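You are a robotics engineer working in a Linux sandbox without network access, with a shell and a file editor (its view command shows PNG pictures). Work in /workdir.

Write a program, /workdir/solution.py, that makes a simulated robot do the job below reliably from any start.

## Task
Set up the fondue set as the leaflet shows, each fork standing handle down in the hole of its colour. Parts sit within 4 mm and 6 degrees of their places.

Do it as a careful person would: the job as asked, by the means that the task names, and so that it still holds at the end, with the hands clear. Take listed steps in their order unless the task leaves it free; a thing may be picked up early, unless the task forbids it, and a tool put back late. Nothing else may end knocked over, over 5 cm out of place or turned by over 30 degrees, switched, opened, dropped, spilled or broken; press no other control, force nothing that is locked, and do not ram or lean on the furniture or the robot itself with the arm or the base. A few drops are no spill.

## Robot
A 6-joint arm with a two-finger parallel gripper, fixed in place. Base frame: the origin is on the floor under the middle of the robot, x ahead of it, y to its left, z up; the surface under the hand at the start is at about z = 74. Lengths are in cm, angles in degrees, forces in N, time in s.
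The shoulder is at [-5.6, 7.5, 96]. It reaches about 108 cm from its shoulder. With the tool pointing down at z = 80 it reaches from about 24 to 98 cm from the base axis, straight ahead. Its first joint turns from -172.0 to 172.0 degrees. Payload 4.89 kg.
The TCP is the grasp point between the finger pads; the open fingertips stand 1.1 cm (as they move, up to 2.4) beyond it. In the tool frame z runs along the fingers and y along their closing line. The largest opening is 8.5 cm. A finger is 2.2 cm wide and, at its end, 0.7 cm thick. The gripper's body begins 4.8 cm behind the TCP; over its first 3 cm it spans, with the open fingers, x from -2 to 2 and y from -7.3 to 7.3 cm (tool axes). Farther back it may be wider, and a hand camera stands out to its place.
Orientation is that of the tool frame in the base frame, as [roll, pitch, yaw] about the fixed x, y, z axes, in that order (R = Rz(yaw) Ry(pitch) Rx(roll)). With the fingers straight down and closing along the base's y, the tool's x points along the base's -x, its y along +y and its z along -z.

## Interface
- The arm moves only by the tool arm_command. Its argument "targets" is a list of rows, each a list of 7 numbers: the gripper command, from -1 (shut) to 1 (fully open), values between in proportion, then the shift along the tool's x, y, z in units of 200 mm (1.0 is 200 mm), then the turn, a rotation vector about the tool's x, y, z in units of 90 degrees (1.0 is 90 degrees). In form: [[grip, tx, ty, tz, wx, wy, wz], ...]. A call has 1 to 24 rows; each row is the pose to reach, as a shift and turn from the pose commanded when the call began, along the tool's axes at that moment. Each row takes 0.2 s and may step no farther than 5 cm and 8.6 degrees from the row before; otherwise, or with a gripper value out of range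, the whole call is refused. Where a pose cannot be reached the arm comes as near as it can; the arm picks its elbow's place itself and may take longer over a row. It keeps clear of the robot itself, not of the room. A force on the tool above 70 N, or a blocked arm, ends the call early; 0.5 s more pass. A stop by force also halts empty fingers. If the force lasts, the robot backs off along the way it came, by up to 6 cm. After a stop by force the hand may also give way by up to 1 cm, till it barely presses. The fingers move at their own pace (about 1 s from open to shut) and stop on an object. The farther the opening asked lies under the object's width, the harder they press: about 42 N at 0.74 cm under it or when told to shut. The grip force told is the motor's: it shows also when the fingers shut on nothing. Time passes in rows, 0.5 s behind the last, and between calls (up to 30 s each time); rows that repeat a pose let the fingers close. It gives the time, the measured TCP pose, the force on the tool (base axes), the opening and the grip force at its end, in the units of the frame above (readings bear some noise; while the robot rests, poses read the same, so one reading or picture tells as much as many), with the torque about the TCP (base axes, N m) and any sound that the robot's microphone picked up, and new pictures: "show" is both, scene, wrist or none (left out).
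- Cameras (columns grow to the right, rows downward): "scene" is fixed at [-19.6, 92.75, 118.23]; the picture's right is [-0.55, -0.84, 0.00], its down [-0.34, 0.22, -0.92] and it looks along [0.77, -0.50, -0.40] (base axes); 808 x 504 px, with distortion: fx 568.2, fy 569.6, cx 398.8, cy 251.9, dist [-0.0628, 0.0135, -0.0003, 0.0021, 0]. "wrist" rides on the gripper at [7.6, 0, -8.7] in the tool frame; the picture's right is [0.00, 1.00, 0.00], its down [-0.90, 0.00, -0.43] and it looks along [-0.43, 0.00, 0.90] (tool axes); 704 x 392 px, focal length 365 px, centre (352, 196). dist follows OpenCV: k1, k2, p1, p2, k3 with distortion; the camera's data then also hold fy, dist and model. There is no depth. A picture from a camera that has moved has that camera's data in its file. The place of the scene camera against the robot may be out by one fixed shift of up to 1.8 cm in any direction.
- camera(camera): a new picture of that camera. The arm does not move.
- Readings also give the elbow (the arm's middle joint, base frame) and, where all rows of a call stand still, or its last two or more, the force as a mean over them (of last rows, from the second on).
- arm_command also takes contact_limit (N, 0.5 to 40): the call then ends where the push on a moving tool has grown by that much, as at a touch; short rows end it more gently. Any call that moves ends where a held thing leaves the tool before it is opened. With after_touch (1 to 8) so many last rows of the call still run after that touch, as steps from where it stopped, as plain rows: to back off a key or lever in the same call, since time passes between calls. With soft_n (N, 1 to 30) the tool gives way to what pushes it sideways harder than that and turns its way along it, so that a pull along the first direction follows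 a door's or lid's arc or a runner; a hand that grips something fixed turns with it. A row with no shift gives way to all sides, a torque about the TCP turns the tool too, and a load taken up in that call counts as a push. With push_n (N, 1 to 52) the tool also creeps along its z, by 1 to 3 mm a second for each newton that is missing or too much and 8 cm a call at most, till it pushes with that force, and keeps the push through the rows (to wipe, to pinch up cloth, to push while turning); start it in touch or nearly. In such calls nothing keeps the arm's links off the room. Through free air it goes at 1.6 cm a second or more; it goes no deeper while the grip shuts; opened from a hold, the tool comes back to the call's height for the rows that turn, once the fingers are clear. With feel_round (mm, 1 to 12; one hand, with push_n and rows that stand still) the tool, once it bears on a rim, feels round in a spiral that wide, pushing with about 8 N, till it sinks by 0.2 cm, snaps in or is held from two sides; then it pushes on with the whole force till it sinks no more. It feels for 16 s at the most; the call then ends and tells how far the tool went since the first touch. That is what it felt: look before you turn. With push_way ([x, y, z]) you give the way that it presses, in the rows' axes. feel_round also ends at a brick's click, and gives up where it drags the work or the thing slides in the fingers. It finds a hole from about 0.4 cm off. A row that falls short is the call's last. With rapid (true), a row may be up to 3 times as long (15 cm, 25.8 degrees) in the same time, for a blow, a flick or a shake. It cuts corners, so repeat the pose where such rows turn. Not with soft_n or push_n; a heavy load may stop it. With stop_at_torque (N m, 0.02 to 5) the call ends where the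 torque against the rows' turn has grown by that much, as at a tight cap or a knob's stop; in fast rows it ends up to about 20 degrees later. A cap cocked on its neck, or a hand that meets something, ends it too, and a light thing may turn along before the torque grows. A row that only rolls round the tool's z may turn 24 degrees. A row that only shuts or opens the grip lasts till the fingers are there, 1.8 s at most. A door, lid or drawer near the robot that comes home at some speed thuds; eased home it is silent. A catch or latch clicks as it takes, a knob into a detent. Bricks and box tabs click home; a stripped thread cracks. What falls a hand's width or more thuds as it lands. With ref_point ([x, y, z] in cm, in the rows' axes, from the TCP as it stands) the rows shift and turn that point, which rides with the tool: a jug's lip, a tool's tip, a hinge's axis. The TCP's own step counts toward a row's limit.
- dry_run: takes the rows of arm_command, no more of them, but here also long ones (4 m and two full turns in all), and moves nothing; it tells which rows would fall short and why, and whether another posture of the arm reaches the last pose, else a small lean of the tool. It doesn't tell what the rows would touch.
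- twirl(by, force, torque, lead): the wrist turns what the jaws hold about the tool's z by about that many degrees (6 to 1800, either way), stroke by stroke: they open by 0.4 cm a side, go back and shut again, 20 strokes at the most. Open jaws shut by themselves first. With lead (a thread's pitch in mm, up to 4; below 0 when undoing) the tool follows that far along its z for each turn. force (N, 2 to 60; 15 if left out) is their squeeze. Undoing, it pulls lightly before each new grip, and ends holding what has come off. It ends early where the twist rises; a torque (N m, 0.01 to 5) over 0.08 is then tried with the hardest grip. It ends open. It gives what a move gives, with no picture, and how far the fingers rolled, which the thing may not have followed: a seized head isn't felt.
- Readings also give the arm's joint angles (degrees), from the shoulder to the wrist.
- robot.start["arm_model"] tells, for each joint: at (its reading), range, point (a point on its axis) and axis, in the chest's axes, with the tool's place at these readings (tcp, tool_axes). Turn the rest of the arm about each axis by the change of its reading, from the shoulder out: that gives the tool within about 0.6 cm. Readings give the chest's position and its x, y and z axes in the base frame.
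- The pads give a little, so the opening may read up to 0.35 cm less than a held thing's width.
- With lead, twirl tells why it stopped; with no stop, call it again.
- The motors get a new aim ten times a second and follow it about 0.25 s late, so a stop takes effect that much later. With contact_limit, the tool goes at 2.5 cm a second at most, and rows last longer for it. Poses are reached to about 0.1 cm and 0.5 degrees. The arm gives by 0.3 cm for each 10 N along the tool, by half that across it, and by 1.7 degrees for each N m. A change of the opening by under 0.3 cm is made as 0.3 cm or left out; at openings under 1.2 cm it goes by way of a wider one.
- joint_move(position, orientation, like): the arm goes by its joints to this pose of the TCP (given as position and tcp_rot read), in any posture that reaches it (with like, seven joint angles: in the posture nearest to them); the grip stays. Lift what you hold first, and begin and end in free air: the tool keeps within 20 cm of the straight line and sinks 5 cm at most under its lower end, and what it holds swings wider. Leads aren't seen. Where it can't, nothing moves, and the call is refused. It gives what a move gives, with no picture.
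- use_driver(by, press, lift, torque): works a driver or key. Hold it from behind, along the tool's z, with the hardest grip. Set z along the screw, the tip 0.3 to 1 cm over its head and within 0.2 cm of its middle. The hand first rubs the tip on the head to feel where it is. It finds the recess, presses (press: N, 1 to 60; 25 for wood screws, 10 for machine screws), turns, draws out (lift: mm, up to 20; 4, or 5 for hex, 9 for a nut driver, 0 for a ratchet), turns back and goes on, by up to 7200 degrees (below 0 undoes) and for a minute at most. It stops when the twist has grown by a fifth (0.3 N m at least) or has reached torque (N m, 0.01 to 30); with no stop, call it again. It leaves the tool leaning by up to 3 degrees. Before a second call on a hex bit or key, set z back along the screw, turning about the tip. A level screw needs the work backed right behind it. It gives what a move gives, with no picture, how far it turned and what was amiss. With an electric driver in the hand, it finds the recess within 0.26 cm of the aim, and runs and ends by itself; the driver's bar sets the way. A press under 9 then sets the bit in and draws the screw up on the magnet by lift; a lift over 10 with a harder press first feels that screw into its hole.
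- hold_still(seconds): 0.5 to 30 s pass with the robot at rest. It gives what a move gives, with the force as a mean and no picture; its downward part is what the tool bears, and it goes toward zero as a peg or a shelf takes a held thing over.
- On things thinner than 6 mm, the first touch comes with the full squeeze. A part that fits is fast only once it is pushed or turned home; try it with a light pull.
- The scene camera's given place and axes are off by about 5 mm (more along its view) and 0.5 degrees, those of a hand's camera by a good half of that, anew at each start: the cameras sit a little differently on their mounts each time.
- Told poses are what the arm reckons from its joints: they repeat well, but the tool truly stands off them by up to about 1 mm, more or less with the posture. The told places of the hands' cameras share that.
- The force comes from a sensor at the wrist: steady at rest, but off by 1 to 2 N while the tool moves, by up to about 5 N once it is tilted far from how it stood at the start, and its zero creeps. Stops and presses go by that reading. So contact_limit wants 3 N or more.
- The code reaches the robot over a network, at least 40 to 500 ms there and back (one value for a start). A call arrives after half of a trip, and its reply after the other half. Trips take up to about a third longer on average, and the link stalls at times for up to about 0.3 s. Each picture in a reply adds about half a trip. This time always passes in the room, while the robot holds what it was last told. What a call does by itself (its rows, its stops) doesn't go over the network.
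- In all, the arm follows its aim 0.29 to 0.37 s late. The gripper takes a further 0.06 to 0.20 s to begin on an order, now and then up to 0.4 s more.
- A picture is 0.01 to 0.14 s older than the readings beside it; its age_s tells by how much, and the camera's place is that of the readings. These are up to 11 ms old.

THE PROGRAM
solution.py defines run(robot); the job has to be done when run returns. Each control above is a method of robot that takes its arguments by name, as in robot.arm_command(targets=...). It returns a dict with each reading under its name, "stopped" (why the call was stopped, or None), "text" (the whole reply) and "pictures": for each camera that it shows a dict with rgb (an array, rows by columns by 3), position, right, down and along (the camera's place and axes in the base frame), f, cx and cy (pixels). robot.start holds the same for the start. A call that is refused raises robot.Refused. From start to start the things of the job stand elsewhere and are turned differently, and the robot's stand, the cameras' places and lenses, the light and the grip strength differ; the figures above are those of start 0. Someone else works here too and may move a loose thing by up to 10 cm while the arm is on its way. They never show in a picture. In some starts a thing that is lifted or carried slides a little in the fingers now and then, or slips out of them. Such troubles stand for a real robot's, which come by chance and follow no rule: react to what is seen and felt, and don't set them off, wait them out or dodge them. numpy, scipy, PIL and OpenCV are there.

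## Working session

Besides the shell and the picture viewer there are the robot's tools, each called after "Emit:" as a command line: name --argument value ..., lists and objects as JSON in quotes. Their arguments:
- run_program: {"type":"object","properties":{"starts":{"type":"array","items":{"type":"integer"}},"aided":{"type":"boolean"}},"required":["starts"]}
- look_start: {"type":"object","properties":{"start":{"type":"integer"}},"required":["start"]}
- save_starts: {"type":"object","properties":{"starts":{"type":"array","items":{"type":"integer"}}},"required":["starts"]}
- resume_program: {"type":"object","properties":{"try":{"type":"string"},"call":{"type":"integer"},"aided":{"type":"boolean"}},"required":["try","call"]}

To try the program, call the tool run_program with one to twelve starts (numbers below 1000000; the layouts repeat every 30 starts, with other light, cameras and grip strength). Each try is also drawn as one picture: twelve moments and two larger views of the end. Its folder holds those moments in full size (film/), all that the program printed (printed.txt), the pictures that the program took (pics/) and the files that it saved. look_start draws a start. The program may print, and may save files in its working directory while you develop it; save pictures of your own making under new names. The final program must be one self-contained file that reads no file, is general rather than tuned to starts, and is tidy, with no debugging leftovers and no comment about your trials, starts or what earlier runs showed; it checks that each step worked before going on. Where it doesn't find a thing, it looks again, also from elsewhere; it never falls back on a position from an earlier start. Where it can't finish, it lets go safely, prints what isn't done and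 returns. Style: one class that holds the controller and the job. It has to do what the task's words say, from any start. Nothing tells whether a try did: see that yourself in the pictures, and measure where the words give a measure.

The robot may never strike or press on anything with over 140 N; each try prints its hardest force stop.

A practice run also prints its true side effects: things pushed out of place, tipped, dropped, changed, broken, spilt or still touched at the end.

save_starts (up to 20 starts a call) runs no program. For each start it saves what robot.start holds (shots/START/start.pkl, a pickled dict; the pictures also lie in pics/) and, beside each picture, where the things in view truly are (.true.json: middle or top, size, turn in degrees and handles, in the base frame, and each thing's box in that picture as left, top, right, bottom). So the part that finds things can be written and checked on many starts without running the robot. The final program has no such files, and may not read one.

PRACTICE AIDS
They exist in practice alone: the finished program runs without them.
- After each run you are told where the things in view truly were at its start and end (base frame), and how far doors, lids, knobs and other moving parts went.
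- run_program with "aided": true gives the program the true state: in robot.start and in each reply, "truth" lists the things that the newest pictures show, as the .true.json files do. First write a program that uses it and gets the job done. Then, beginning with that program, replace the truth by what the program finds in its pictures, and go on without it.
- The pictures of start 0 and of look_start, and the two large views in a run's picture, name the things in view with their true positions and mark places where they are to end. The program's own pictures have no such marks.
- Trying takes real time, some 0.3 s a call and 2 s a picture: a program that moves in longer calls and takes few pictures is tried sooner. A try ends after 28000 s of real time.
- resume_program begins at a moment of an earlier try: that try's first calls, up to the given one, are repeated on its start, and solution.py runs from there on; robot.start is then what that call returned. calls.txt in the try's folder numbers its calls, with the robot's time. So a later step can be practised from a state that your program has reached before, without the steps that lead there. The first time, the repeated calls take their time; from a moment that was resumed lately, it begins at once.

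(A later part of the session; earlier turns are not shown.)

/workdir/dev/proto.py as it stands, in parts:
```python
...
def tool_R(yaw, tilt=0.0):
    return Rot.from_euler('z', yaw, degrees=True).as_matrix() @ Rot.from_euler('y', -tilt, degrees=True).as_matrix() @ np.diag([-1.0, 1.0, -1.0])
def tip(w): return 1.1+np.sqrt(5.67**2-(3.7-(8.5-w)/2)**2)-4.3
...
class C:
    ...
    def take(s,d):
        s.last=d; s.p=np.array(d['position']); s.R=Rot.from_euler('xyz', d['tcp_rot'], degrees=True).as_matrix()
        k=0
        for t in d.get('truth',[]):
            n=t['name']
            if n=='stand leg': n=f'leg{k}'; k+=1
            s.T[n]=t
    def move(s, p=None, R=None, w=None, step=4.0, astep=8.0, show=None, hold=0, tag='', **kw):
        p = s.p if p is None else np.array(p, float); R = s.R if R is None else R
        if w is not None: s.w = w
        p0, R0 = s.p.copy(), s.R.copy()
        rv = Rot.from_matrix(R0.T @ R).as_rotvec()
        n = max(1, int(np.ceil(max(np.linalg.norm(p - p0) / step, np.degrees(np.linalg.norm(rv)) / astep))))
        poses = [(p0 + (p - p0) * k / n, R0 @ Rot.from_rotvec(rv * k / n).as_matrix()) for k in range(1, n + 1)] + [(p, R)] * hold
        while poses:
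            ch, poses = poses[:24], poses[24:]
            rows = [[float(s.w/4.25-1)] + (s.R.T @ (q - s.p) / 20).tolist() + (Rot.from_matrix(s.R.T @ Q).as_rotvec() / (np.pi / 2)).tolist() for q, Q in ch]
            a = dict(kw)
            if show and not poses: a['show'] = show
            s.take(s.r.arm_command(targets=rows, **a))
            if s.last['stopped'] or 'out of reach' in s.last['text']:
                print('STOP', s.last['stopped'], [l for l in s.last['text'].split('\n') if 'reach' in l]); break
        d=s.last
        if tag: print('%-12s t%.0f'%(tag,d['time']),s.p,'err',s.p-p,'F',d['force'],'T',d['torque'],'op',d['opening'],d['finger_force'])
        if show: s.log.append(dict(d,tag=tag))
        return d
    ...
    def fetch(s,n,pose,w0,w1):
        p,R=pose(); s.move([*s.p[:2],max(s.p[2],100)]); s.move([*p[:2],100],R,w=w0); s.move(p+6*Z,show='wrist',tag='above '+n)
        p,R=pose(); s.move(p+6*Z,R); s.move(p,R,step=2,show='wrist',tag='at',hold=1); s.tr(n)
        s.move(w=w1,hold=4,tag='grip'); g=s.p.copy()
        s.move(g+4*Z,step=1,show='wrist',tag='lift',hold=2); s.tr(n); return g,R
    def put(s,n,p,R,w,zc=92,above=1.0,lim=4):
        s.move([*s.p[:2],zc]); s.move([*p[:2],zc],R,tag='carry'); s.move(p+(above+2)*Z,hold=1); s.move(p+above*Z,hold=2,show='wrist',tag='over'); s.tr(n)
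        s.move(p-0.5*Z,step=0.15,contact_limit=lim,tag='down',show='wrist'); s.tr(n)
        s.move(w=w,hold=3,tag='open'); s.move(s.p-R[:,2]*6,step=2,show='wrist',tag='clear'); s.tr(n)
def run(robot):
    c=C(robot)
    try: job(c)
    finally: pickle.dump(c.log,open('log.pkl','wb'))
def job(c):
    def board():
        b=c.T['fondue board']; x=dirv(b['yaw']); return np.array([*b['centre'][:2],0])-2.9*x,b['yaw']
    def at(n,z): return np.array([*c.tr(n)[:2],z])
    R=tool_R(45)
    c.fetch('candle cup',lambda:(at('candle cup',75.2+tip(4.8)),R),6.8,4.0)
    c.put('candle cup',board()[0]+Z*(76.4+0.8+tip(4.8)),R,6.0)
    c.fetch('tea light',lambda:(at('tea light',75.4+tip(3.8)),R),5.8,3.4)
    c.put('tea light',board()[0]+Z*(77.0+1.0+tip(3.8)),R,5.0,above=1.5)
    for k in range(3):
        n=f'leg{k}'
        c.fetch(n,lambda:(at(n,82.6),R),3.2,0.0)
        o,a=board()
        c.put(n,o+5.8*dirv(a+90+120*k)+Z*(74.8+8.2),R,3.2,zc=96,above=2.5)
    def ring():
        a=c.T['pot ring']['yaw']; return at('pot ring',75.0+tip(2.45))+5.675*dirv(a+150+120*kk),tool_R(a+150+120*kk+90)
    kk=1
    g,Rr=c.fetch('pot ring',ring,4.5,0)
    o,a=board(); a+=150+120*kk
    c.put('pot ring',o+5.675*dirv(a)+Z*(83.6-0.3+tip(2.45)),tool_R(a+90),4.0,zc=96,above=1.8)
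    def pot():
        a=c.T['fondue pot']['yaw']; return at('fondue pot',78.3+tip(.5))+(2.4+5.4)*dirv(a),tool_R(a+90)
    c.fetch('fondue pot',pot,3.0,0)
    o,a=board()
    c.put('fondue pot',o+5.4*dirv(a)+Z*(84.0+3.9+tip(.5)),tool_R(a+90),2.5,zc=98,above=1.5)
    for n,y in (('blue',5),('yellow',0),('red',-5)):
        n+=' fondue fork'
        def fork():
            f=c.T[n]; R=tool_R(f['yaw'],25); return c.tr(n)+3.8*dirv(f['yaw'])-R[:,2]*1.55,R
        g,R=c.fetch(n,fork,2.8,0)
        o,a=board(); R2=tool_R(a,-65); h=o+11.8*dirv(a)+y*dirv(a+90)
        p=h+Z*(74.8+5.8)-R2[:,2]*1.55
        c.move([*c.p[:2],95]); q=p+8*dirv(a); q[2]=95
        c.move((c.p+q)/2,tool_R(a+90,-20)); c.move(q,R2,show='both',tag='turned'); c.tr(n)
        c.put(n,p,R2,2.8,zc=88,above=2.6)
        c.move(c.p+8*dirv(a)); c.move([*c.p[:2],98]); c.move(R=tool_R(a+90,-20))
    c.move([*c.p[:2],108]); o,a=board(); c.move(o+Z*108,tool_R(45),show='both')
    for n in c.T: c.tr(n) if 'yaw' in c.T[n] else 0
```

```bash
cd /workdir; cut -c1-170 runs/006_start10/printed.txt | head -135 | grep -v "^carry\|^above\|^at "
```

```text
       candle cup [10.3, 62.1, 75.2] -44.0 0 [74.4, 76.0]
       candle cup [10.3, 62.1, 75.2] -44.0 0 [74.4, 76.0]
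       candle cup [10.3, 62.1, 75.2] -44.0 0 [74.4, 76.0]
grip         t10 [10.27 62.09 77.37] err [0.01 0.   0.02] F [0.3, -0.2, 2.7] T [0.05, 0.02, 0.0] op 4.79 42.9
lift         t12 [10.33 62.06 81.29] err [ 0.06 -0.03 -0.08] F [-0.3, -0.3, -1.6] T [0.06, -0.05, -0.01] op 4.79 42.9
       candle cup [10.4, 62.1, 79.1] -44.0 0 [78.3, 79.9]
over         t19 [41.41 45.93 80.3 ] err [-0.04  0.   -0.06] F [-0.1, -0.1, -0.8] T [0.03, -0.02, 0.02] op 4.79 42.9
       candle cup [41.4, 46.0, 78.1] -44.0 0 [77.3, 79.0]
STOP stopped in row 10: the force on the tool changed by as much as was asked; the commanded pose now lies on the row's line, as far along as the tool got []
down         t22 [41.46 45.94 79.16] err [0.01 0.01 0.3 ] F [-0.4, -0.3, -0.2] T [0.03, -0.04, 0.01] op 4.79 42.8
       candle cup [41.5, 46.0, 77.0] -44.0 0 [76.2, 77.8]
open         t24 [41.47 45.94 79.16] err [0.01 0.   0.  ] F [0.0, 0.1, -0.1] T [0.0, 0.01, 0.02] op 6.0 0.1
clear        t26 [41.46 45.91 85.15] err [-0.01 -0.03 -0.01] F [0.1, -0.2, -0.9] T [0.04, 0.01, -0.01] op 6.0 0.0
       candle cup [41.5, 46.0, 77.0] -44.0 0 [76.2, 77.8]
       tea light [17.5, 55.2, 75.2] -44.0 0 [74.4, 76.1]
       tea light [17.5, 55.2, 75.2] -44.0 0 [74.4, 76.1]
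       tea light [17.5, 55.2, 75.2] -44.0 0 [74.4, 76.1]
grip         t36 [17.41 55.18 77.78] err [0.   0.   0.02] F [0.3, 0.0, -0.1] T [0.01, 0.04, 0.03] op 3.76 16.6
lift         t38 [17.45 55.12 81.76] err [ 0.04 -0.06 -0.02] F [0.0, 0.1, -0.6] T [-0.01, -0.01, -0.01] op 3.76 16.2
       tea light [17.5, 55.2, 79.2] -44.0 0 [78.4, 80.1]
over         t45 [41.38 45.93 81.82] err [-0.07  0.    0.01] F [0.0, -0.2, -0.2] T [0.03, 0.0, 0.02] op 3.76 15.8
       tea light [41.5, 46.0, 79.3] -43.0 0 [78.4, 80.2]
STOP stopped in row 12: the force on the tool changed by as much as was asked; the commanded pose now lies on the row's line, as far along as the tool got []
down         t48 [41.48 45.95 80.48] err [0.03 0.02 0.67] F [-0.1, -0.1, 0.2] T [0.05, -0.04, 0.02] op 3.76 16.1
       tea light [41.5, 46.0, 78.0] -43.0 0 [77.1, 78.8]
open         t50 [41.48 45.95 80.49] err [0.   0.   0.01] F [-0.3, -0.4, 0.0] T [0.06, -0.04, 0.01] op 5.05 0.1
clear        t52 [41.5  45.94 86.52] err [ 0.02 -0.01  0.03] F [0.1, -0.1, -0.5] T [0.02, 0.0, -0.03] op 5.05 0.1
       tea light [41.5, 46.0, 77.9] -43.0 0 [77.1, 78.8]
       leg0 [15.1, 68.6, 79.4] -44.0 0 [74.4, 84.4]
       leg0 [15.1, 68.6, 79.4] -44.0 0 [74.4, 84.4]
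       leg0 [15.1, 68.6, 79.4] -44.0 0 [74.4, 84.4]
grip         t62 [15.13 68.58 82.64] err [0.   0.   0.01] F [0.2, 0.1, 0.3] T [-0.01, 0.01, 0.01] op 1.22 43.9
lift         t64 [15.12 68.56 86.64] err [-0.01 -0.02  0.  ] F [0.1, -0.1, -1.6] T [0.0, 0.03, -0.01] op 1.22 44.0
       leg0 [15.1, 68.6, 83.4] -44.0 0 [78.4, 88.4]
over         t71 [45.1  50.45 85.52] err [0.   0.02 0.02] F [-0.1, 0.0, -0.8] T [0.01, -0.01, -0.01] op 1.22 43.7
       leg0 [45.1, 50.5, 82.3] -44.0 0 [77.3, 87.3]
STOP stopped in row 21: the force on the tool changed by as much as was asked; the commanded pose now lies on the row's line, as far along as the tool got []
down         t76 [45.06 50.42 82.85] err [-0.04 -0.01  0.35] F [0.0, -0.1, 0.4] T [0.04, 0.05, 0.0] op 1.22 44.0
       leg0 [45.1, 50.5, 79.6] -44.0 0 [74.6, 84.6]
open         t78 [45.06 50.42 82.86] err [0.   0.   0.01] F [0.2, 0.0, 0.1] T [0.02, 0.03, 0.01] op 3.15 0.1
clear        t80 [45.09 50.43 88.79] err [ 0.03  0.01 -0.07] F [-0.1, 0.2, -0.6] T [-0.03, -0.01, -0.01] op 3.15 0.0
       leg0 [45.1, 50.5, 79.6] -44.0 0 [74.6, 84.6]
       leg1 [19.4, 64.5, 79.4] -44.0 0 [74.4, 84.4]
       leg1 [19.4, 64.5, 79.4] -44.0 0 [74.4, 84.4]
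       leg1 [19.4, 64.5, 79.4] -44.0 0 [74.4, 84.4]
grip         t92 [19.46 64.49 82.56] err [0.02 0.   0.  ] F [-0.1, 0.0, -0.1] T [0.0, 0.0, 0.01] op 1.22 44.0
lift         t94 [19.45 64.49 86.59] err [-0.01  0.    0.03] F [-0.2, -0.2, -1.2] T [0.06, -0.02, -0.02] op 1.22 43.4
       leg1 [19.4, 64.5, 83.4] -44.0 0 [78.4, 88.4]
over         t100 [35.7  46.78 85.51] err [-0.02 -0.05  0.01] F [0.1, -0.3, -0.7] T [0.06, 0.03, 0.0] op 1.22 43.6
       leg1 [35.7, 46.8, 82.3] -43.0 0 [77.3, 87.3]
STOP stopped in row 21: the force on the tool changed by as much as was asked; the commanded pose now lies on the row's line, as far along as the tool got []
down         t105 [35.66 46.87 82.79] err [-0.06  0.04  0.29] F [0.1, -0.3, 0.2] T [0.04, 0.01, 0.02] op 1.22 43.6
       leg1 [35.7, 46.9, 79.6] -43.0 0 [74.6, 84.6]
open         t108 [35.66 46.87 82.79] err [0. 0. 0.] F [0.3, 0.0, -0.1] T [-0.01, 0.03, 0.02] op 3.15 0.1
clear        t109 [35.67 46.87 88.81] err [0.01 0.   0.02] F [0.3, 0.1, -0.9] T [0.0, 0.02, -0.01] op 3.15 0.0
       leg1 [35.7, 46.9, 79.6] -43.0 0 [74.6, 84.6]
       leg2 [23.8, 60.3, 79.4] -44.0 0 [74.4, 84.4]
       leg2 [23.8, 60.3, 79.4] -44.0 0 [74.4, 84.4]
       leg2 [23.8, 60.3, 79.4] -44.0 0 [74.4, 84.4]
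grip         t119 [23.79 60.25 82.57] err [0.   0.   0.01] F [0.0, -0.2, -0.2] T [0.07, 0.0, 0.02] op 1.22 43.5
lift         t121 [23.77 60.24 86.58] err [-0.02 -0.01  0.01] F [0.2, -0.2, -1.1] T [0.03, 0.05, -0.01] op 1.22 43.7
       leg2 [23.8, 60.3, 83.4] -44.0 0 [78.4, 88.4]
over         t128 [43.49 40.49 85.49] err [-0.03 -0.02 -0.01] F [0.4, 0.0, -0.8] T [0.0, 0.06, 0.03] op 1.22 43.6
       leg2 [43.5, 40.6, 82.3] -44.0 0 [77.3, 87.3]
STOP stopped in row 20: the force on the tool changed by as much as was asked; the commanded pose now lies on the row's line, as far along as the tool got []
down         t133 [43.48 40.55 82.76] err [-0.04  0.04  0.26] F [-0.1, -0.6, 0.0] T [-0.01, 0.07, 0.02] op 1.22 44.0
       leg2 [43.5, 40.6, 79.6] -44.0 1 [74.6, 84.6]
open         t135 [43.48 40.55 82.77] err [0.   0.   0.01] F [-0.2, -0.4, -0.4] T [0.06, -0.04, 0.01] op 3.15 0.1
clear        t136 [43.49 40.56 88.76] err [ 0.01  0.01 -0.01] F [0.4, -0.3, -0.5] T [0.05, 0.08, -0.02] op 3.15 0.1
       leg2 [43.5, 40.5, 79.6] -44.0 0 [74.6, 84.6]
       pot ring [26.4, 71.7, 75.7] -44.0 0 [75.3, 76.1]
       pot ring [26.4, 71.7, 75.7] -44.0 0 [75.3, 76.1]
       pot ring [26.4, 71.7, 75.7] -44.0 0 [75.3, 76.1]
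grip         t148 [22.79 67.88 78.41] err [0.23 0.27 0.37] F [4.5, 4.3, 18.6] T [0.15, -0.14, 0.0] op 0.0 31.1
lift         t150 [22.54 67.66 81.42] err [-0.25 -0.22 -0.99] F [0.2, -0.2, -0.4] T [0.02, 0.02, -0.02] op 0.0 31.0
       pot ring [25.9, 71.2, 75.7] -44.0 0 [75.3, 76.1]
over         t157 [37.92 41.51 87.56] err [ 0.05 -0.    0.03] F [0.0, -0.4, -0.4] T [0.06, 0.01, 0.01] op 0.0 31.2
       pot ring [25.9, 71.2, 75.7] -44.0 0 [75.3, 76.1]
down         t161 [37.91 41.56 85.21] err [ 0.04  0.05 -0.02] F [-0.1, -0.2, -0.2] T [0.02, -0.02, 0.03] op 0.0 31.4
       pot ring [25.9, 71.2, 75.7] -44.0 0 [75.3, 76.1]
open         t163 [37.9  41.56 85.21] err [-0.01  0.    0.  ] F [0.3, -0.2, 0.0] T [0.03, 0.04, 0.03] op 3.99 0.1
clear        t164 [37.86 41.53 91.19] err [-0.04 -0.03 -0.02] F [0.2, -0.4, -0.2] T [0.05, 0.03, -0.02] op 3.99 0.0
       pot ring [25.9, 71.2, 75.7] -44.0 0 [75.3, 76.1]
       fondue pot [70.1, 25.6, 77.6] -50.0 0 [74.4, 80.8]
       fondue pot [70.1, 25.6, 77.6] -50.0 0 [74.4, 80.8]
       fondue pot [70.1, 25.6, 77.6] -50.0 0 [74.4, 80.8]
grip         t176 [75.11 19.66 80.79] err [-0.02  0.    0.  ] F [0.1, -0.2, -0.5] T [-0.13, -0.05, 0.02] op 0.61 43.7
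lift         t178 [75.11 19.6  84.8 ] err [ 0.   -0.06  0.01] F [-0.3, -0.4, -3.9] T [-0.1, -0.17, -0.01] op 0.61 43.1
       fondue pot [70.1, 25.6, 81.6] -50.0 0 [78.3, 84.8]
over         t185 [45.62 42.53 91.85] err [-0.02  0.   -0.01] F [0.2, 0.0, -3.4] T [-0.12, -0.12, 0.01] op 0.61 42.9
       fondue pot [39.7, 47.6, 88.1] -42.0 1 [84.8, 91.5]
down         t189 [45.67 42.52 89.9 ] err [ 0.03 -0.01  0.04] F [0.3, -0.2, -3.7] T [-0.09, -0.13, -0.01] op 0.61 42.7
       fondue pot [39.7, 47.6, 86.2] -42.0 1 [82.8, 89.5]
open         t191 [45.64 42.53 89.93] err [-0.03  0.01  0.03] F [-1.9, 0.1, 0.6] T [0.08, -0.03, 0.03] op 2.51 1.0
clear        t192 [45.63 42.52 95.93] err [-0.01 -0.01  0.  ] F [0.0, 0.0, -0.7] T [0.0, -0.01, -0.02] op 2.47 0.1
       fondue pot [39.9, 47.5, 83.4] -43.0 23 [76.6, 90.3]
       blue fondue fork [55.0, 13.2, 76.0] 130.0 90 [75.4, 76.6]
       blue fondue fork [55.0, 13.2, 76.0] 130.0 90 [75.4, 76.6]
       blue fondue fork [55.0, 13.2, 76.0] 130.0 90 [75.4, 76.6]
grip         t204 [52.97 15.61 77.45] err [0.   0.01 0.01] F [-0.8, 0.0, -0.7] T [0.06, -0.06, -0.01] op 1.18 44.2
lift         t206 [52.95 15.61 81.41] err [-0.02  0.   -0.04] F [-0.6, 0.0, -1.2] T [0.08, -0.02, -0.02] op 1.18 43.4
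       blue fondue fork [55.0, 13.2, 80.0] -145.0 90 [79.4, 80.6]
turned       t214 [61.1  36.43 95.01] err [ 0.03 -0.04  0.01] F [-1.6, 0.7, -1.5] T [0.08, 0.02, 0.03] op 1.18 43.8
       blue fondue fork [60.0, 37.4, 98.2] 141.0 0 [88.6, 107.8]
over         t219 [54.88 41.51 83.86] err [0.03 0.01 0.  ] F [-1.7, 0.9, -1.1] T [0.06, -0.01, 0.04] op 1.18 43.5
       blue fondue fork [53.7, 42.5, 87.1] 141.0 0 [77.5, 96.7]
STOP stopped in row 21: the force on the tool changed by as much as was asked; the commanded pose now lies on the row's line, as far along as the tool got []
down         t224 [54.81 41.53 80.97] err [-0.04  0.03  0.21] F [-1.8, 1.3, -0.2] T [0.02, -0.05, 0.03] op 1.18 43.2
       blue fondue fork [53.7, 42.5, 84.2] 141.0 0 [74.6, 93.8]
open         t226 [54.81 41.52 80.97] err [ 0.   -0.01  0.  ] F [-2.0, 1.0, -0.7] T [0.01, -0.03, 0.03] op 2.81 0.0
clear        t228 [59.01 38.04 83.52] err [-0.03 -0.06  0.01] F [-2.1, 0.7, -1.4] T [0.08, 0.03, 0.0] op 2.81 0.1
```

View /workdir/runs/006_start10/film.png

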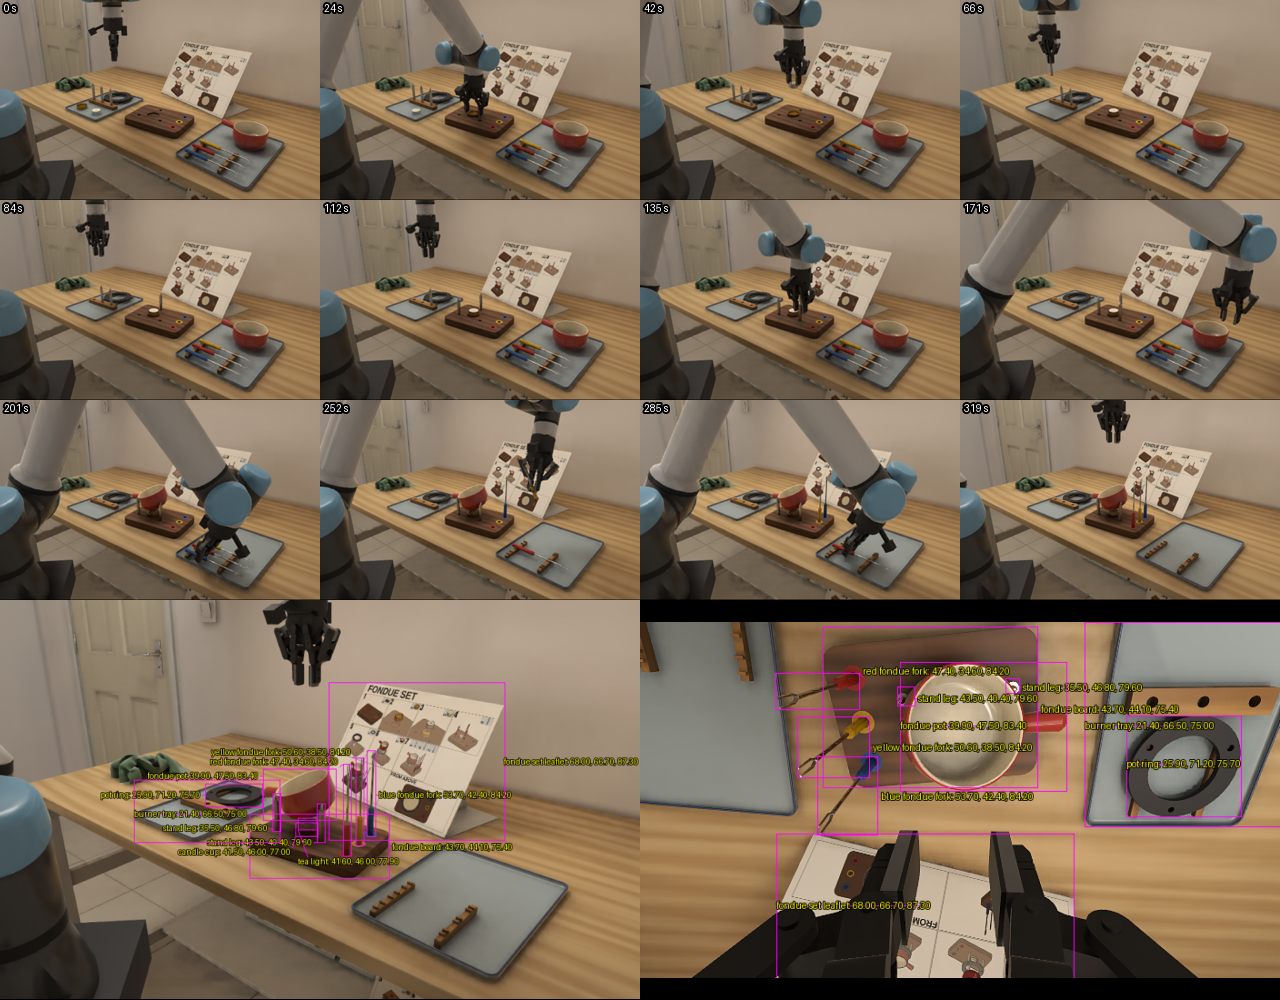

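```bash
cd /workdir; python3 - <<'EOF'
s=open('dev/proto.py').read()
s=s.replace("""        k=0
        for t in d.get('truth',[]):
            n=t['name']
            if n=='stand leg': n=f'leg{k}'; k+=1
            s.T[n]=t
""","""        for t in d.get('truth',[]):
            n=t['name']
            if n=='stand leg':
                old=[k for k in s.T if k.startswith('leg')]
                dd=lambda k: np.linalg.norm(np.array(s.T[k]['centre'])-t['centre'])
                if s.last is s.r.start: n=f'leg{len(old)}'
                elif min(map(dd,old))<0.7: n=min(old,key=dd)
                else: n=getattr(s,'cur','leg0') if getattr(s,'cur','').startswith('leg') else min(old,key=dd)
            if n in s.T and n!=getattr(s,'cur','') and 'centre' in t and np.linalg.norm(np.array(s.T[n]['centre'])-t['centre'])>0.8: print('MOVED',n,s.T[n],t)
            s.T[n]=t
""")
s=s.replace("p,R=pose(); s.move([*s.p","s.cur=''; p,R=pose(); s.move([*s.p").replace("s.move(w=w1,hold=4,tag='grip')","s.cur=n; s.move(w=w1,hold=4,tag='grip')")
s=s.replace("75.0+tip(2.45)","75.4+tip(2.45)").replace("kk=1","kk=0").replace("83.6-0.3+tip","83.4+0.1+tip").replace("tool_R(a+150+120*kk+90)","tool_R(a+150+120*kk-90)").replace("tip(2.45)),tool_R(a+90)","tip(2.45)),tool_R(a-90)")
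s=s.replace("84.0+3.9+tip(.5)","83.4+3.9+tip(.5)").replace("2.5,zc=98,above=1.5","2.5,zc=98,above=1.7").replace("Z*(74.8+8.2)","Z*(74.6+8.2)").replace("zc=96,above=2.5","zc=96,above=2.7").replace("Z*(74.8+5.8)","Z*(74.6+5.8)").replace("above=2.6","above=2.8").replace("Z*(76.4+0.8","Z*(76.2+0.8").replace("Z*(77.0+1.0","Z*(77.1+1.0")
s=s.replace("def put(s,n,p,R,w,zc=92,above=1.0,lim=4)","def put(s,n,p,R,w,zc=92,above=1.2,lim=5)")
s=s.replace("print('STOP', s.last['stopped'],","print('STOP', (s.last['stopped'] or '')[:200].replace('the force on the tool changed by as much as was asked; the commanded pose now lies on the row\\'s line, as far along as the tool got','touch'),")
s=s.replace("    finally: pickle","    finally:\n        import sys; sys.stdout.write('.'*1500+'\\n'); pickle")
s=s.replace("'.'*1500","''")
open('dev/proto.py','w').write(s)
EOF
cp dev/proto.py solution.py
```

```text
(no output)
```

Emit:
run_program --starts '[0,1,3,4]' --aided true

```text
start 0: the program ran to its end; ended at 304 s after 160 calls; force stops 0; side effects: none; picture: runs/007_start0/film.png
truly, at the start (base frame, cm): fondue board middle [55.6, 48.5, 75.4], turned -39.0 degrees; stand leg middle [24.2, 70.5, 79.4], turned -36.0 degrees; stand leg middle [29.1, 67.0, 79.4], turned -36.0 degrees; stand leg middle [33.9, 63.5, 79.4], turned -36.0 degrees; candle cup middle [20.3, 63.5, 75.2], turned -36.0 degrees; tea light middle [28.5, 57.6, 75.2], turned -36.0 degrees; pot ring middle [34.9, 75.2, 75.7], turned -36.0 degrees; fondue pot middle [80.7, 28.7, 77.6], turned -51.0 degrees; red fondue fork middle [68.5, 19.0, 76.0], turned 131.0 degrees; yellow fondue fork middle [71.6, 21.6, 76.0], turned 131.0 degrees; blue fondue fork middle [65.4, 16.5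, 76.0], turned 131.0 degrees; burner tray middle [30.2, 68.7, 75.0], turned -36.0 degrees
truly, at the end (base frame, cm): fondue board middle [55.7, 48.3, 75.4], turned -39.0 degrees; stand leg middle [57.1, 54.7, 79.6], turned -37.0 degrees; stand leg middle [29.0, 67.0, 79.4], turned -40.0 degrees; stand leg middle [55.5, 44.8, 79.6], turned -37.0 degrees; pot ring middle [34.7, 75.3, 75.7], turned -37.0 degrees; fondue pot middle [48.9, 53.2, 80.4], turned -41.0 degrees; red fondue fork middle [59.4, 38.9, 84.2], turned 141.0 degrees; yellow fondue fork middle [62.5, 42.8, 84.2], turned 141.0 degrees; blue fondue fork middle [65.8, 46.6, 84.2], turned 141.0 degrees; fondue set leaflet middle [76.6, 70.3, 87.3], turned -50.0 degrees; burner tray middle [30.2, 68.7, 75.0], turned -36.0 degrees
F [0.6, -0.3, 1.1] T [0.0, 0.02, -0.03] op 2.82 0.1
       red fondue fork [68.5, 19.0, 76.0] 129.0 90 [75.4, 76.6]
grip         t273 [66.49 21.39 77.46] err [0.   0.01 0.01] F [0.8, 0.0, 1.0] T [0.02, 0.02, 0.02] op 1.15 41.4
lift         t275 [66.51 21.39 81.43] err [ 0.02  0.   -0.03] F [0.5, -0.6, -0.2] T [0.09, 0.03, -0.05] op 1.15 42.2
       red fondue fork [68.4, 19.0, 80.0] 34.0 90 [79.4, 80.6]
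turned       t283 [66.74 32.88 94.99] err [-0.04 -0.01 -0.01] F [2.6, -1.3, 1.0] T [-0.02, 0.0, 0.01] op 1.15 41.8
       red fondue fork [65.6, 33.8, 98.0] 141.0 0 [88.4, 107.6]
carry        t286 [60.53 37.92 88.03] err [-0.03 -0.01  0.03] F [2.8, -0.2, 0.8] T [-0.04, 0.03, 0.14] op 1.15 41.8
over         t288 [60.65 37.97 83.91] err [0.09 0.04 0.05] F [2.6, -0.7, 0.9] T [-0.03, 0.0, 0.07] op 1.15 41.6
       red fondue fork [59.5, 38.9, 86.8] 141.0 0 [77.2, 96.4]
STOP stopped in row 21: touch []
down         t293 [60.61 37.92 81.32] err [ 0.05 -0.01  0.76] F [3.0, -0.2, 2.2] T [-0.03, 0.02, 0.13] op 1.15 42.3
       red fondue fork [59.5, 38.9, 84.2] 141.0 0 [74.6, 93.8]
open         t295 [60.58 37.95 81.31] err [-0.03  0.03 -0.01] F [3.0, -0.7, 1.5] T [-0.07, 0.01, 0.11] op 2.85 0.1
clear        t296 [64.77 34.49 83.86] err [-0.04 -0.04  0.01] F [2.6, -0.1, 1.2] T [-0.09, 0.02, 0.12] op 2.85 0.0
       red fondue fork [59.4, 38.8, 84.2] 141.0 0 [74.6, 93.8]
STOP  ['out of reach, approached as far as the arm can: row 3 (row 3: joint 3 at its end (1 is at the shoulder); short by 0.1 cm and 7.0 degrees)']
STOP  ['out of reach, approached as far as the arm can: row 1 (row 1: joint 3 at its end (1 is at the shoulder); short by 2.3 cm and 0.0 degrees)']
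       fondue board [55.7, 48.3, 75.4] -39.0 0 [74.0, 76.8]
       leg0 [57.1, 54.7, 79.6] -37.0 0 [74.6, 84.6]
       leg1 [29.0, 67.0, 79.4] -40.0 0 [74.4, 84.4]
       leg2 [55.5, 44.8, 79.6] -37.0 0 [74.6, 84.6]
       candle cup [53.5, 50.2, 77.0] -35.0 0 [76.2, 77.8]
       tea light [53.7, 50.1, 77.9] -32.0 0 [77.1, 78.8]
       pot ring [34.7, 75.3, 75.7] -37.0 0 [75.3, 76.1]
       fondue pot [48.9, 53.2, 80.4] -41.0 28 [73.4, 87.3]
       red fondue fork [59.4, 38.9, 84.2] 141.0 0 [74.6, 93.8]
       yellow fondue fork [62.5, 42.8, 84.2] 141.0 0 [74.6, 93.8]
       blue fondue fork [65.8, 46.6, 84.2] 141.0 0 [74.6, 93.8]
       burner tray [30.2, 68.7, 75.0] -36.0 0 [74.0, 76.0]
       fondue set leaflet [76.6, 70.3, 87.3] -50.0 0 [74.0, 100.5]
       pot tray [75.2, 24.3, 75.1] -51.0 0 [74.0, 76.3]

start 1: the program ran to its end; ended at 335 s after 160 calls; force stops 0; side effects: none; picture: runs/007_start1/film.png
truly, at the start (base frame, cm): fondue board middle [33.8, 50.0, 75.4], turned -41.0 degrees; stand leg middle [2.9, 71.8, 79.4], turned -36.0 degrees; stand leg middle [7.8, 68.3, 79.4], turned -36.0 degrees; stand leg middle [12.7, 64.8, 79.4], turned -36.0 degrees; candle cup middle [-0.9, 64.7, 75.2], turned -36.0 degrees; tea light middle [7.2, 58.9, 75.2], turned -36.0 degrees; pot ring middle [13.7, 76.4, 75.7], turned -36.0 degrees; fondue pot middle [60.3, 28.2, 77.6], turned -63.0 degrees; red fondue fork middle [46.4, 21.3, 76.0], turned 119.0 degrees; yellow fondue fork middle [50.0, 23.2, 76.0], turned 119.0 degrees; blue fondue fork middle [42.8, 19.5, 76.0], turned 119.0 degrees; burner tray middle [9.0, 69.9, 75.0], turned -36.0 degrees
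truly, at the end (base frame, cm): fondue board middle [33.9, 50.0, 75.4], turned -41.0 degrees; stand leg middle [35.5, 56.3, 79.6], turned -36.0 degrees; stand leg middle [25.9, 53.1, 79.6], turned -36.0 degrees; stand leg middle [33.5, 46.4, 79.6], turned -36.0 degrees; candle cup middle [31.7, 52.0, 77.0], turned -36.0 degrees; tea light middle [31.7, 52.0, 77.9], turned -35.0 degrees; pot ring middle [31.6, 52.0, 83.8], turned -41.0 degrees; fondue pot middle [29.9, 53.4, 86.6], turned -41.0 degrees; red fondue fork middle [37.3, 40.4, 84.2], turned 139.0 degrees; yellow fondue fork middle [40.6, 44.2, 84.2], turned 139.0 degrees; blue fondue fork middle [43.9, 47.9, 84.2], turned 139.0 degrees; fondue set leaflet middle [55.4, 72.4, 87.3], turned -36.0 degrees; burner tray middle [9.0, 69.9, 75.0], turned -36.0 degrees
4, 21.3, 76.0] 117.0 90 [75.4, 76.6]
above red fondue fork t294 [44.96 23.94 83.36] err [-0.01 -0.16 -0.04] F [-0.3, 0.7, 0.5] T [-0.16, -0.01, 0.08] op 2.83 0.2
       red fondue fork [46.4, 21.3, 76.0] 117.0 90 [75.4, 76.6]
at           t297 [44.99 24.08 77.41] err [ 0.02 -0.02  0.01] F [0.1, 0.8, 1.0] T [-0.19, 0.03, 0.08] op 2.81 0.0
       red fondue fork [46.4, 21.3, 76.0] 117.0 90 [75.4, 76.6]
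grip         t299 [44.99 24.08 77.43] err [0.   0.   0.02] F [0.1, 0.9, 0.9] T [-0.17, 0.04, 0.09] op 1.15 40.8
lift         t302 [44.95 24.08 81.47] err [-0.04  0.    0.04] F [0.3, 0.5, 0.0] T [-0.11, 0.1, 0.09] op 1.15 41.2
       red fondue fork [46.4, 21.3, 80.0] -157.0 90 [79.5, 80.6]
turned       t310 [44.48 34.21 95.  ] err [ 0.05 -0.01  0.  ] F [-1.7, 1.2, 1.5] T [-0.23, -0.14, 0.11] op 1.15 40.7
       red fondue fork [43.4, 35.2, 98.1] 138.0 0 [88.5, 107.7]
carry        t312 [38.33 39.4  88.03] err [-0.07 -0.07  0.03] F [-2.3, 1.2, 1.2] T [-0.21, -0.14, 0.05] op 1.15 40.6
over         t315 [38.34 39.41 83.83] err [-0.06 -0.06 -0.03] F [-1.1, 1.8, 1.3] T [-0.24, -0.05, 0.22] op 1.15 40.5
       red fondue fork [37.2, 40.4, 86.9] 139.0 0 [77.3, 96.5]
STOP stopped in row 21: touch []
down         t320 [38.4  39.46 81.14] err [ 0.   -0.01  0.58] F [-1.7, 1.7, 2.6] T [-0.22, -0.03, 0.24] op 1.15 40.3
       red fondue fork [37.3, 40.4, 84.2] 139.0 0 [74.6, 93.8]
open         t323 [38.47 39.42 81.12] err [ 0.07 -0.04 -0.02] F [-1.1, 1.6, 2.0] T [-0.28, -0.12, 0.2] op 2.83 0.1
clear        t324 [42.54 35.9  83.67] err [-0.03  0.05  0.01] F [-1.6, 1.9, 1.7] T [-0.27, -0.11, 0.19] op 2.83 0.1
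       red fondue fork [37.3, 40.4, 84.2] 139.0 0 [74.6, 93.8]
       fondue board [33.9, 50.0, 75.4] -41.0 0 [74.0, 76.8]
       leg0 [35.5, 56.3, 79.6] -36.0 0 [74.6, 84.6]
       leg1 [25.9, 53.1, 79.6] -36.0 0 [74.6, 84.6]
       leg2 [33.5, 46.4, 79.6] -36.0 0 [74.6, 84.6]
       candle cup [31.7, 52.0, 77.0] -36.0 0 [76.2, 77.8]
       tea light [31.7, 52.0, 77.9] -35.0 0 [77.1, 78.8]
       pot ring [31.6, 52.0, 83.8] -41.0 0 [83.4, 84.2]
       fondue pot [29.9, 53.4, 86.6] -41.0 0 [83.4, 89.8]
       red fondue fork [37.3, 40.4, 84.2] 139.0 0 [74.6, 93.8]
       yellow fondue fork [40.6, 44.2, 84.2] 139.0 0 [74.6, 93.8]
       blue fondue fork [43.9, 47.9, 84.2] 139.0 0 [74.6, 93.8]
       burner tray [9.0, 69.9, 75.0] -36.0 0 [74.0, 76.0]
       fondue set leaflet [55.4, 72.4, 87.3] -36.0 0 [74.0, 100.5]
       pot tray [54.0, 25.1, 75.1] -63.0 0 [74.0, 76.3]

start 3: the program ran to its end; ended at 324 s after 160 calls; force stops 0; side effects: none; picture: runs/007_start3/film.png
truly, at the start (base frame, cm): fondue board middle [50.8, 45.2, 75.4], turned -58.0 degrees; stand leg middle [20.1, 67.1, 79.4], turned -32.0 degrees; stand leg middle [25.2, 64.0, 79.4], turned -32.0 degrees; stand leg middle [30.3, 60.8, 79.4], turned -32.0 degrees; candle cup middle [16.7, 59.8, 75.2], turned -32.0 degrees; tea light middle [25.2, 54.5, 75.2], turned -32.0 degrees; pot ring middle [30.4, 72.5, 75.7], turned -32.0 degrees; fondue pot middle [78.4, 25.6, 77.6], turned -34.0 degrees; red fondue fork middle [69.6, 12.8, 76.0], turned 148.0 degrees; yellow fondue fork middle [71.8, 16.2, 76.0], turned 148.0 degrees; blue fondue fork middle [67.3, 9.5, 76.0], turned 148.0 degrees; burner tray middle [26.2, 65.7, 75.0], turned -32.0 degrees
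truly, at the end (base frame, cm): fondue board middle [50.8, 45.2, 75.4], turned -58.0 degrees; stand leg middle [54.1, 50.9, 79.6], turned -29.0 degrees; stand leg middle [44.1, 50.5, 79.6], turned -32.0 degrees; stand leg middle [49.4, 41.9, 79.6], turned -38.0 degrees; candle cup middle [49.3, 47.7, 77.0], turned -33.0 degrees; tea light middle [49.4, 47.7, 77.9], turned -32.0 degrees; pot ring middle [49.2, 47.8, 83.8], turned -59.0 degrees; fondue pot middle [48.0, 49.7, 86.6], turned -58.0 degrees; red fondue fork middle [51.3, 35.0, 84.2], turned 122.0 degrees; yellow fondue fork middle [55.5, 37.7, 84.2], turned 121.0 degrees; blue fondue fork middle [59.7, 40.4, 84.2], turned 122.0 degrees; fondue set leaflet middle [74.6, 65.6, 87.3], turned -45.0 degrees; burner tray middle [26.2, 65.7, 75.0], turned -32.0 degrees
.6, 12.8, 76.0] 146.0 90 [75.4, 76.6]
above red fondue fork t284 [66.97 14.44 83.43] err [-0.02 -0.12  0.03] F [0.0, -1.0, -0.4] T [0.19, 0.05, -0.04] op 2.84 0.0
       red fondue fork [69.6, 12.8, 76.0] 146.0 90 [75.4, 76.6]
at           t287 [66.9  14.57 77.37] err [-0.09  0.01 -0.03] F [0.0, -0.6, -0.2] T [0.13, 0.04, -0.01] op 2.84 0.0
       red fondue fork [69.6, 12.8, 76.0] 146.0 90 [75.4, 76.6]
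grip         t289 [66.9  14.57 77.38] err [0.   0.   0.01] F [-0.1, -0.7, -0.1] T [0.13, 0.01, -0.02] op 1.16 41.2
lift         t291 [66.94 14.57 81.37] err [ 0.04  0.   -0.01] F [-0.1, -1.0, -1.2] T [0.2, 0.09, -0.06] op 1.16 40.6
       red fondue fork [69.6, 12.8, 80.0] 79.0 90 [79.4, 80.6]
turned       t300 [56.24 27.04 94.98] err [-0.02  0.01 -0.02] F [-1.0, -2.3, -2.2] T [0.43, 0.16, -0.26] op 1.16 40.5
       red fondue fork [55.5, 28.2, 98.1] 122.0 0 [88.5, 107.7]
carry        t302 [51.98 33.79 88.03] err [-0.04 -0.02  0.03] F [-1.1, -1.7, -2.7] T [0.44, 0.19, -0.24] op 1.16 40.6
over         t305 [52.02 33.8  83.88] err [-0.   -0.01  0.02] F [-1.5, -1.5, -1.6] T [0.31, 0.1, -0.26] op 1.16 40.7
       red fondue fork [51.3, 35.0, 87.0] 122.0 0 [77.4, 96.6]
STOP stopped in row 22: touch []
down         t310 [52.04 33.89 81.03] err [0.02 0.08 0.47] F [-1.6, -1.1, -0.8] T [0.32, 0.1, -0.25] op 1.16 40.5
       red fondue fork [51.3, 35.1, 84.2] 122.0 0 [74.6, 93.8]
open         t312 [52.04 33.89 81.03] err [0. 0. 0.] F [-1.5, -1.1, -1.5] T [0.3, 0.12, -0.22] op 2.84 0.0
clear        t314 [54.92 29.17 83.61] err [-0.   -0.11  0.04] F [-1.7, -1.4, -2.2] T [0.37, 0.15, -0.29] op 2.84 0.1
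       red fondue fork [51.3, 35.0, 84.2] 122.0 0 [74.6, 93.8]
       fondue board [50.8, 45.2, 75.4] -58.0 0 [74.0, 76.8]
       leg0 [54.1, 50.9, 79.6] -29.0 0 [74.6, 84.6]
       leg1 [44.1, 50.5, 79.6] -32.0 0 [74.6, 84.6]
       leg2 [49.4, 41.9, 79.6] -38.0 0 [74.6, 84.6]
       candle cup [49.3, 47.7, 77.0] -33.0 0 [76.2, 77.8]
       tea light [49.4, 47.7, 77.9] -32.0 0 [77.1, 78.8]
       pot ring [49.2, 47.8, 83.8] -59.0 0 [83.4, 84.2]
       fondue pot [48.0, 49.7, 86.6] -58.0 0 [83.4, 89.8]
       red fondue fork [51.3, 35.0, 84.2] 122.0 0 [74.6, 93.8]
       yellow fondue fork [55.5, 37.7, 84.2] 121.0 0 [74.6, 93.8]
       blue fondue fork [59.7, 40.4, 84.2] 122.0 0 [74.6, 93.8]
       burner tray [26.2, 65.7, 75.0] -32.0 0 [74.0, 76.0]
       fondue set leaflet [74.6, 65.6, 87.3] -45.0 0 [74.0, 100.5]
       pot tray [74.5, 19.8, 75.1] -34.0 0 [74.0, 76.3]

start 4: the program ran to its end; ended at 329 s after 160 calls; force stops 0; side effects: none; picture: runs/007_start4/film.png
truly, at the start (base frame, cm): fondue board middle [56.2, 46.8, 75.4], turned -49.0 degrees; stand leg middle [26.3, 72.3, 79.4], turned -54.0 degrees; stand leg middle [29.9, 67.4, 79.4], turned -54.0 degrees; stand leg middle [33.4, 62.6, 79.4], turned -54.0 degrees; candle cup middle [20.5, 66.8, 75.2], turned -54.0 degrees; tea light middle [26.3, 58.7, 75.2], turned -54.0 degrees; pot ring middle [38.0, 73.3, 75.7], turned -54.0 degrees; fondue pot middle [77.9, 29.1, 77.6], turned -41.0 degrees; red fondue fork middle [67.6, 17.5, 76.0], turned 141.0 degrees; yellow fondue fork middle [70.2, 20.6, 76.0], turned 141.0 degrees; blue fondue fork middle [65.0, 14.5, 76.0], turned 141.0 degrees; burner tray middle [31.5, 68.6, 75.0], turned -54.0 degrees
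truly, at the end (base frame, cm): fondue board middle [56.2, 46.7, 75.4], turned -49.0 degrees; stand leg middle [58.6, 52.8, 79.6], turned -54.0 degrees; stand leg middle [48.7, 50.8, 79.6], turned -54.0 degrees; candle cup middle [54.3, 48.9, 77.0], turned -56.0 degrees; tea light middle [54.4, 48.9, 77.9], turned -54.0 degrees; pot ring middle [54.3, 48.9, 83.8], turned -49.0 degrees; fondue pot middle [52.8, 50.7, 86.6], turned -48.0 degrees; red fondue fork middle [58.3, 36.9, 84.2], turned 131.0 degrees; yellow fondue fork middle [70.2, 20.6, 76.0], turned 139.0 degrees; blue fondue fork middle [62.5, 52.3, 77.4], turned 12.0 degrees; fondue set leaflet middle [78.8, 71.8, 87.3], turned -54.0 degrees
  red fondue fork [67.6, 17.5, 76.0] 139.0 90 [75.4, 76.6]
above red fondue fork t290 [65.2 19.6 83.3] err [-0.03  0.04 -0.1 ] F [0.4, 1.1, 0.2] T [-0.19, 0.01, 0.08] op 2.8 0.1
       red fondue fork [67.6, 17.5, 76.0] 139.0 90 [75.4, 76.6]
at           t293 [65.22 19.56 77.38] err [-0.01 -0.   -0.02] F [0.5, 1.2, 0.5] T [-0.19, 0.02, 0.09] op 2.8 0.1
       red fondue fork [67.6, 17.5, 76.0] 139.0 90 [75.4, 76.6]
grip         t295 [65.22 19.56 77.38] err [0. 0. 0.] F [0.6, 1.2, 0.4] T [-0.15, 0.02, 0.09] op 1.15 43.9
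lift         t297 [65.16 19.58 81.38] err [-0.06  0.02  0.  ] F [0.8, 1.0, -0.4] T [-0.13, 0.1, 0.07] op 1.15 44.0
       red fondue fork [67.5, 17.5, 80.0] 65.0 90 [79.4, 80.6]
turned       t306 [64.48 29.54 95.05] err [ 0.04 -0.06  0.05] F [0.7, 2.3, 0.8] T [-0.26, -0.07, 0.3] op 1.15 43.5
       red fondue fork [63.7, 30.5, 98.1] 131.0 0 [88.5, 107.7]
carry        t309 [59.11 35.61 88.01] err [-0.08 -0.03  0.01] F [1.0, 2.8, 0.2] T [-0.22, -0.02, 0.36] op 1.15 43.7
over         t312 [59.17 35.66 83.93] err [-0.02  0.02  0.07] F [1.0, 2.7, 1.0] T [-0.31, -0.09, 0.37] op 1.15 44.0
       red fondue fork [58.3, 36.6, 87.0] 131.0 0 [77.4, 96.6]
STOP stopped in row 8: touch []
down         t314 [59.18 35.76 83.11] err [-0.01  0.12  2.55] F [-0.5, 4.4, 0.7] T [-0.1, 0.09, 0.35] op 1.15 43.4
       red fondue fork [58.4, 36.7, 86.2] 131.0 0 [76.6, 95.8]
open         t316 [59.18 35.58 83.11] err [ 0.   -0.18  0.  ] F [1.0, 2.6, 0.7] T [-0.24, -0.03, 0.35] op 2.8 0.1
clear        t318 [62.77 31.48 85.6 ] err [ 0.02  0.   -0.05] F [0.8, 2.8, 0.9] T [-0.29, -0.05, 0.34] op 2.8 0.0
       red fondue fork [58.3, 36.9, 84.2] 131.0 0 [74.6, 93.8]
       fondue board [56.2, 46.7, 75.4] -49.0 0 [74.0, 76.8]
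       leg0 [58.6, 52.8, 79.6] -54.0 0 [74.6, 84.6]
       leg1 [48.7, 50.8, 79.6] -54.0 0 [74.6, 84.6]
       leg2 [55.4, 43.3, 79.6] -54.0 0 [74.6, 84.6]
       candle cup [54.3, 48.9, 77.0] -56.0 0 [76.2, 77.8]
       tea light [54.4, 48.9, 77.9] -54.0 0 [77.1, 78.8]
       pot ring [54.3, 48.9, 83.8] -49.0 0 [83.4, 84.2]
       fondue pot [52.8, 50.7, 86.6] -48.0 0 [83.4, 89.8]
       red fondue fork [58.3, 36.9, 84.2] 131.0 0 [74.6, 93.8]
       yellow fondue fork [70.2, 20.6, 76.0] 139.0 90 [75.4, 76.6]
       blue fondue fork [62.5, 52.3, 77.4] 12.0 90 [76.6, 78.2]
       burner tray [31.5, 68.6, 75.0] -54.0 0 [74.0, 76.0]
       fondue set leaflet [78.8, 71.8, 87.3] -54.0 0 [74.0, 100.5]
       pot tray [73.3, 23.9, 75.1] -41.0 0 [74.0, 76.3]
```

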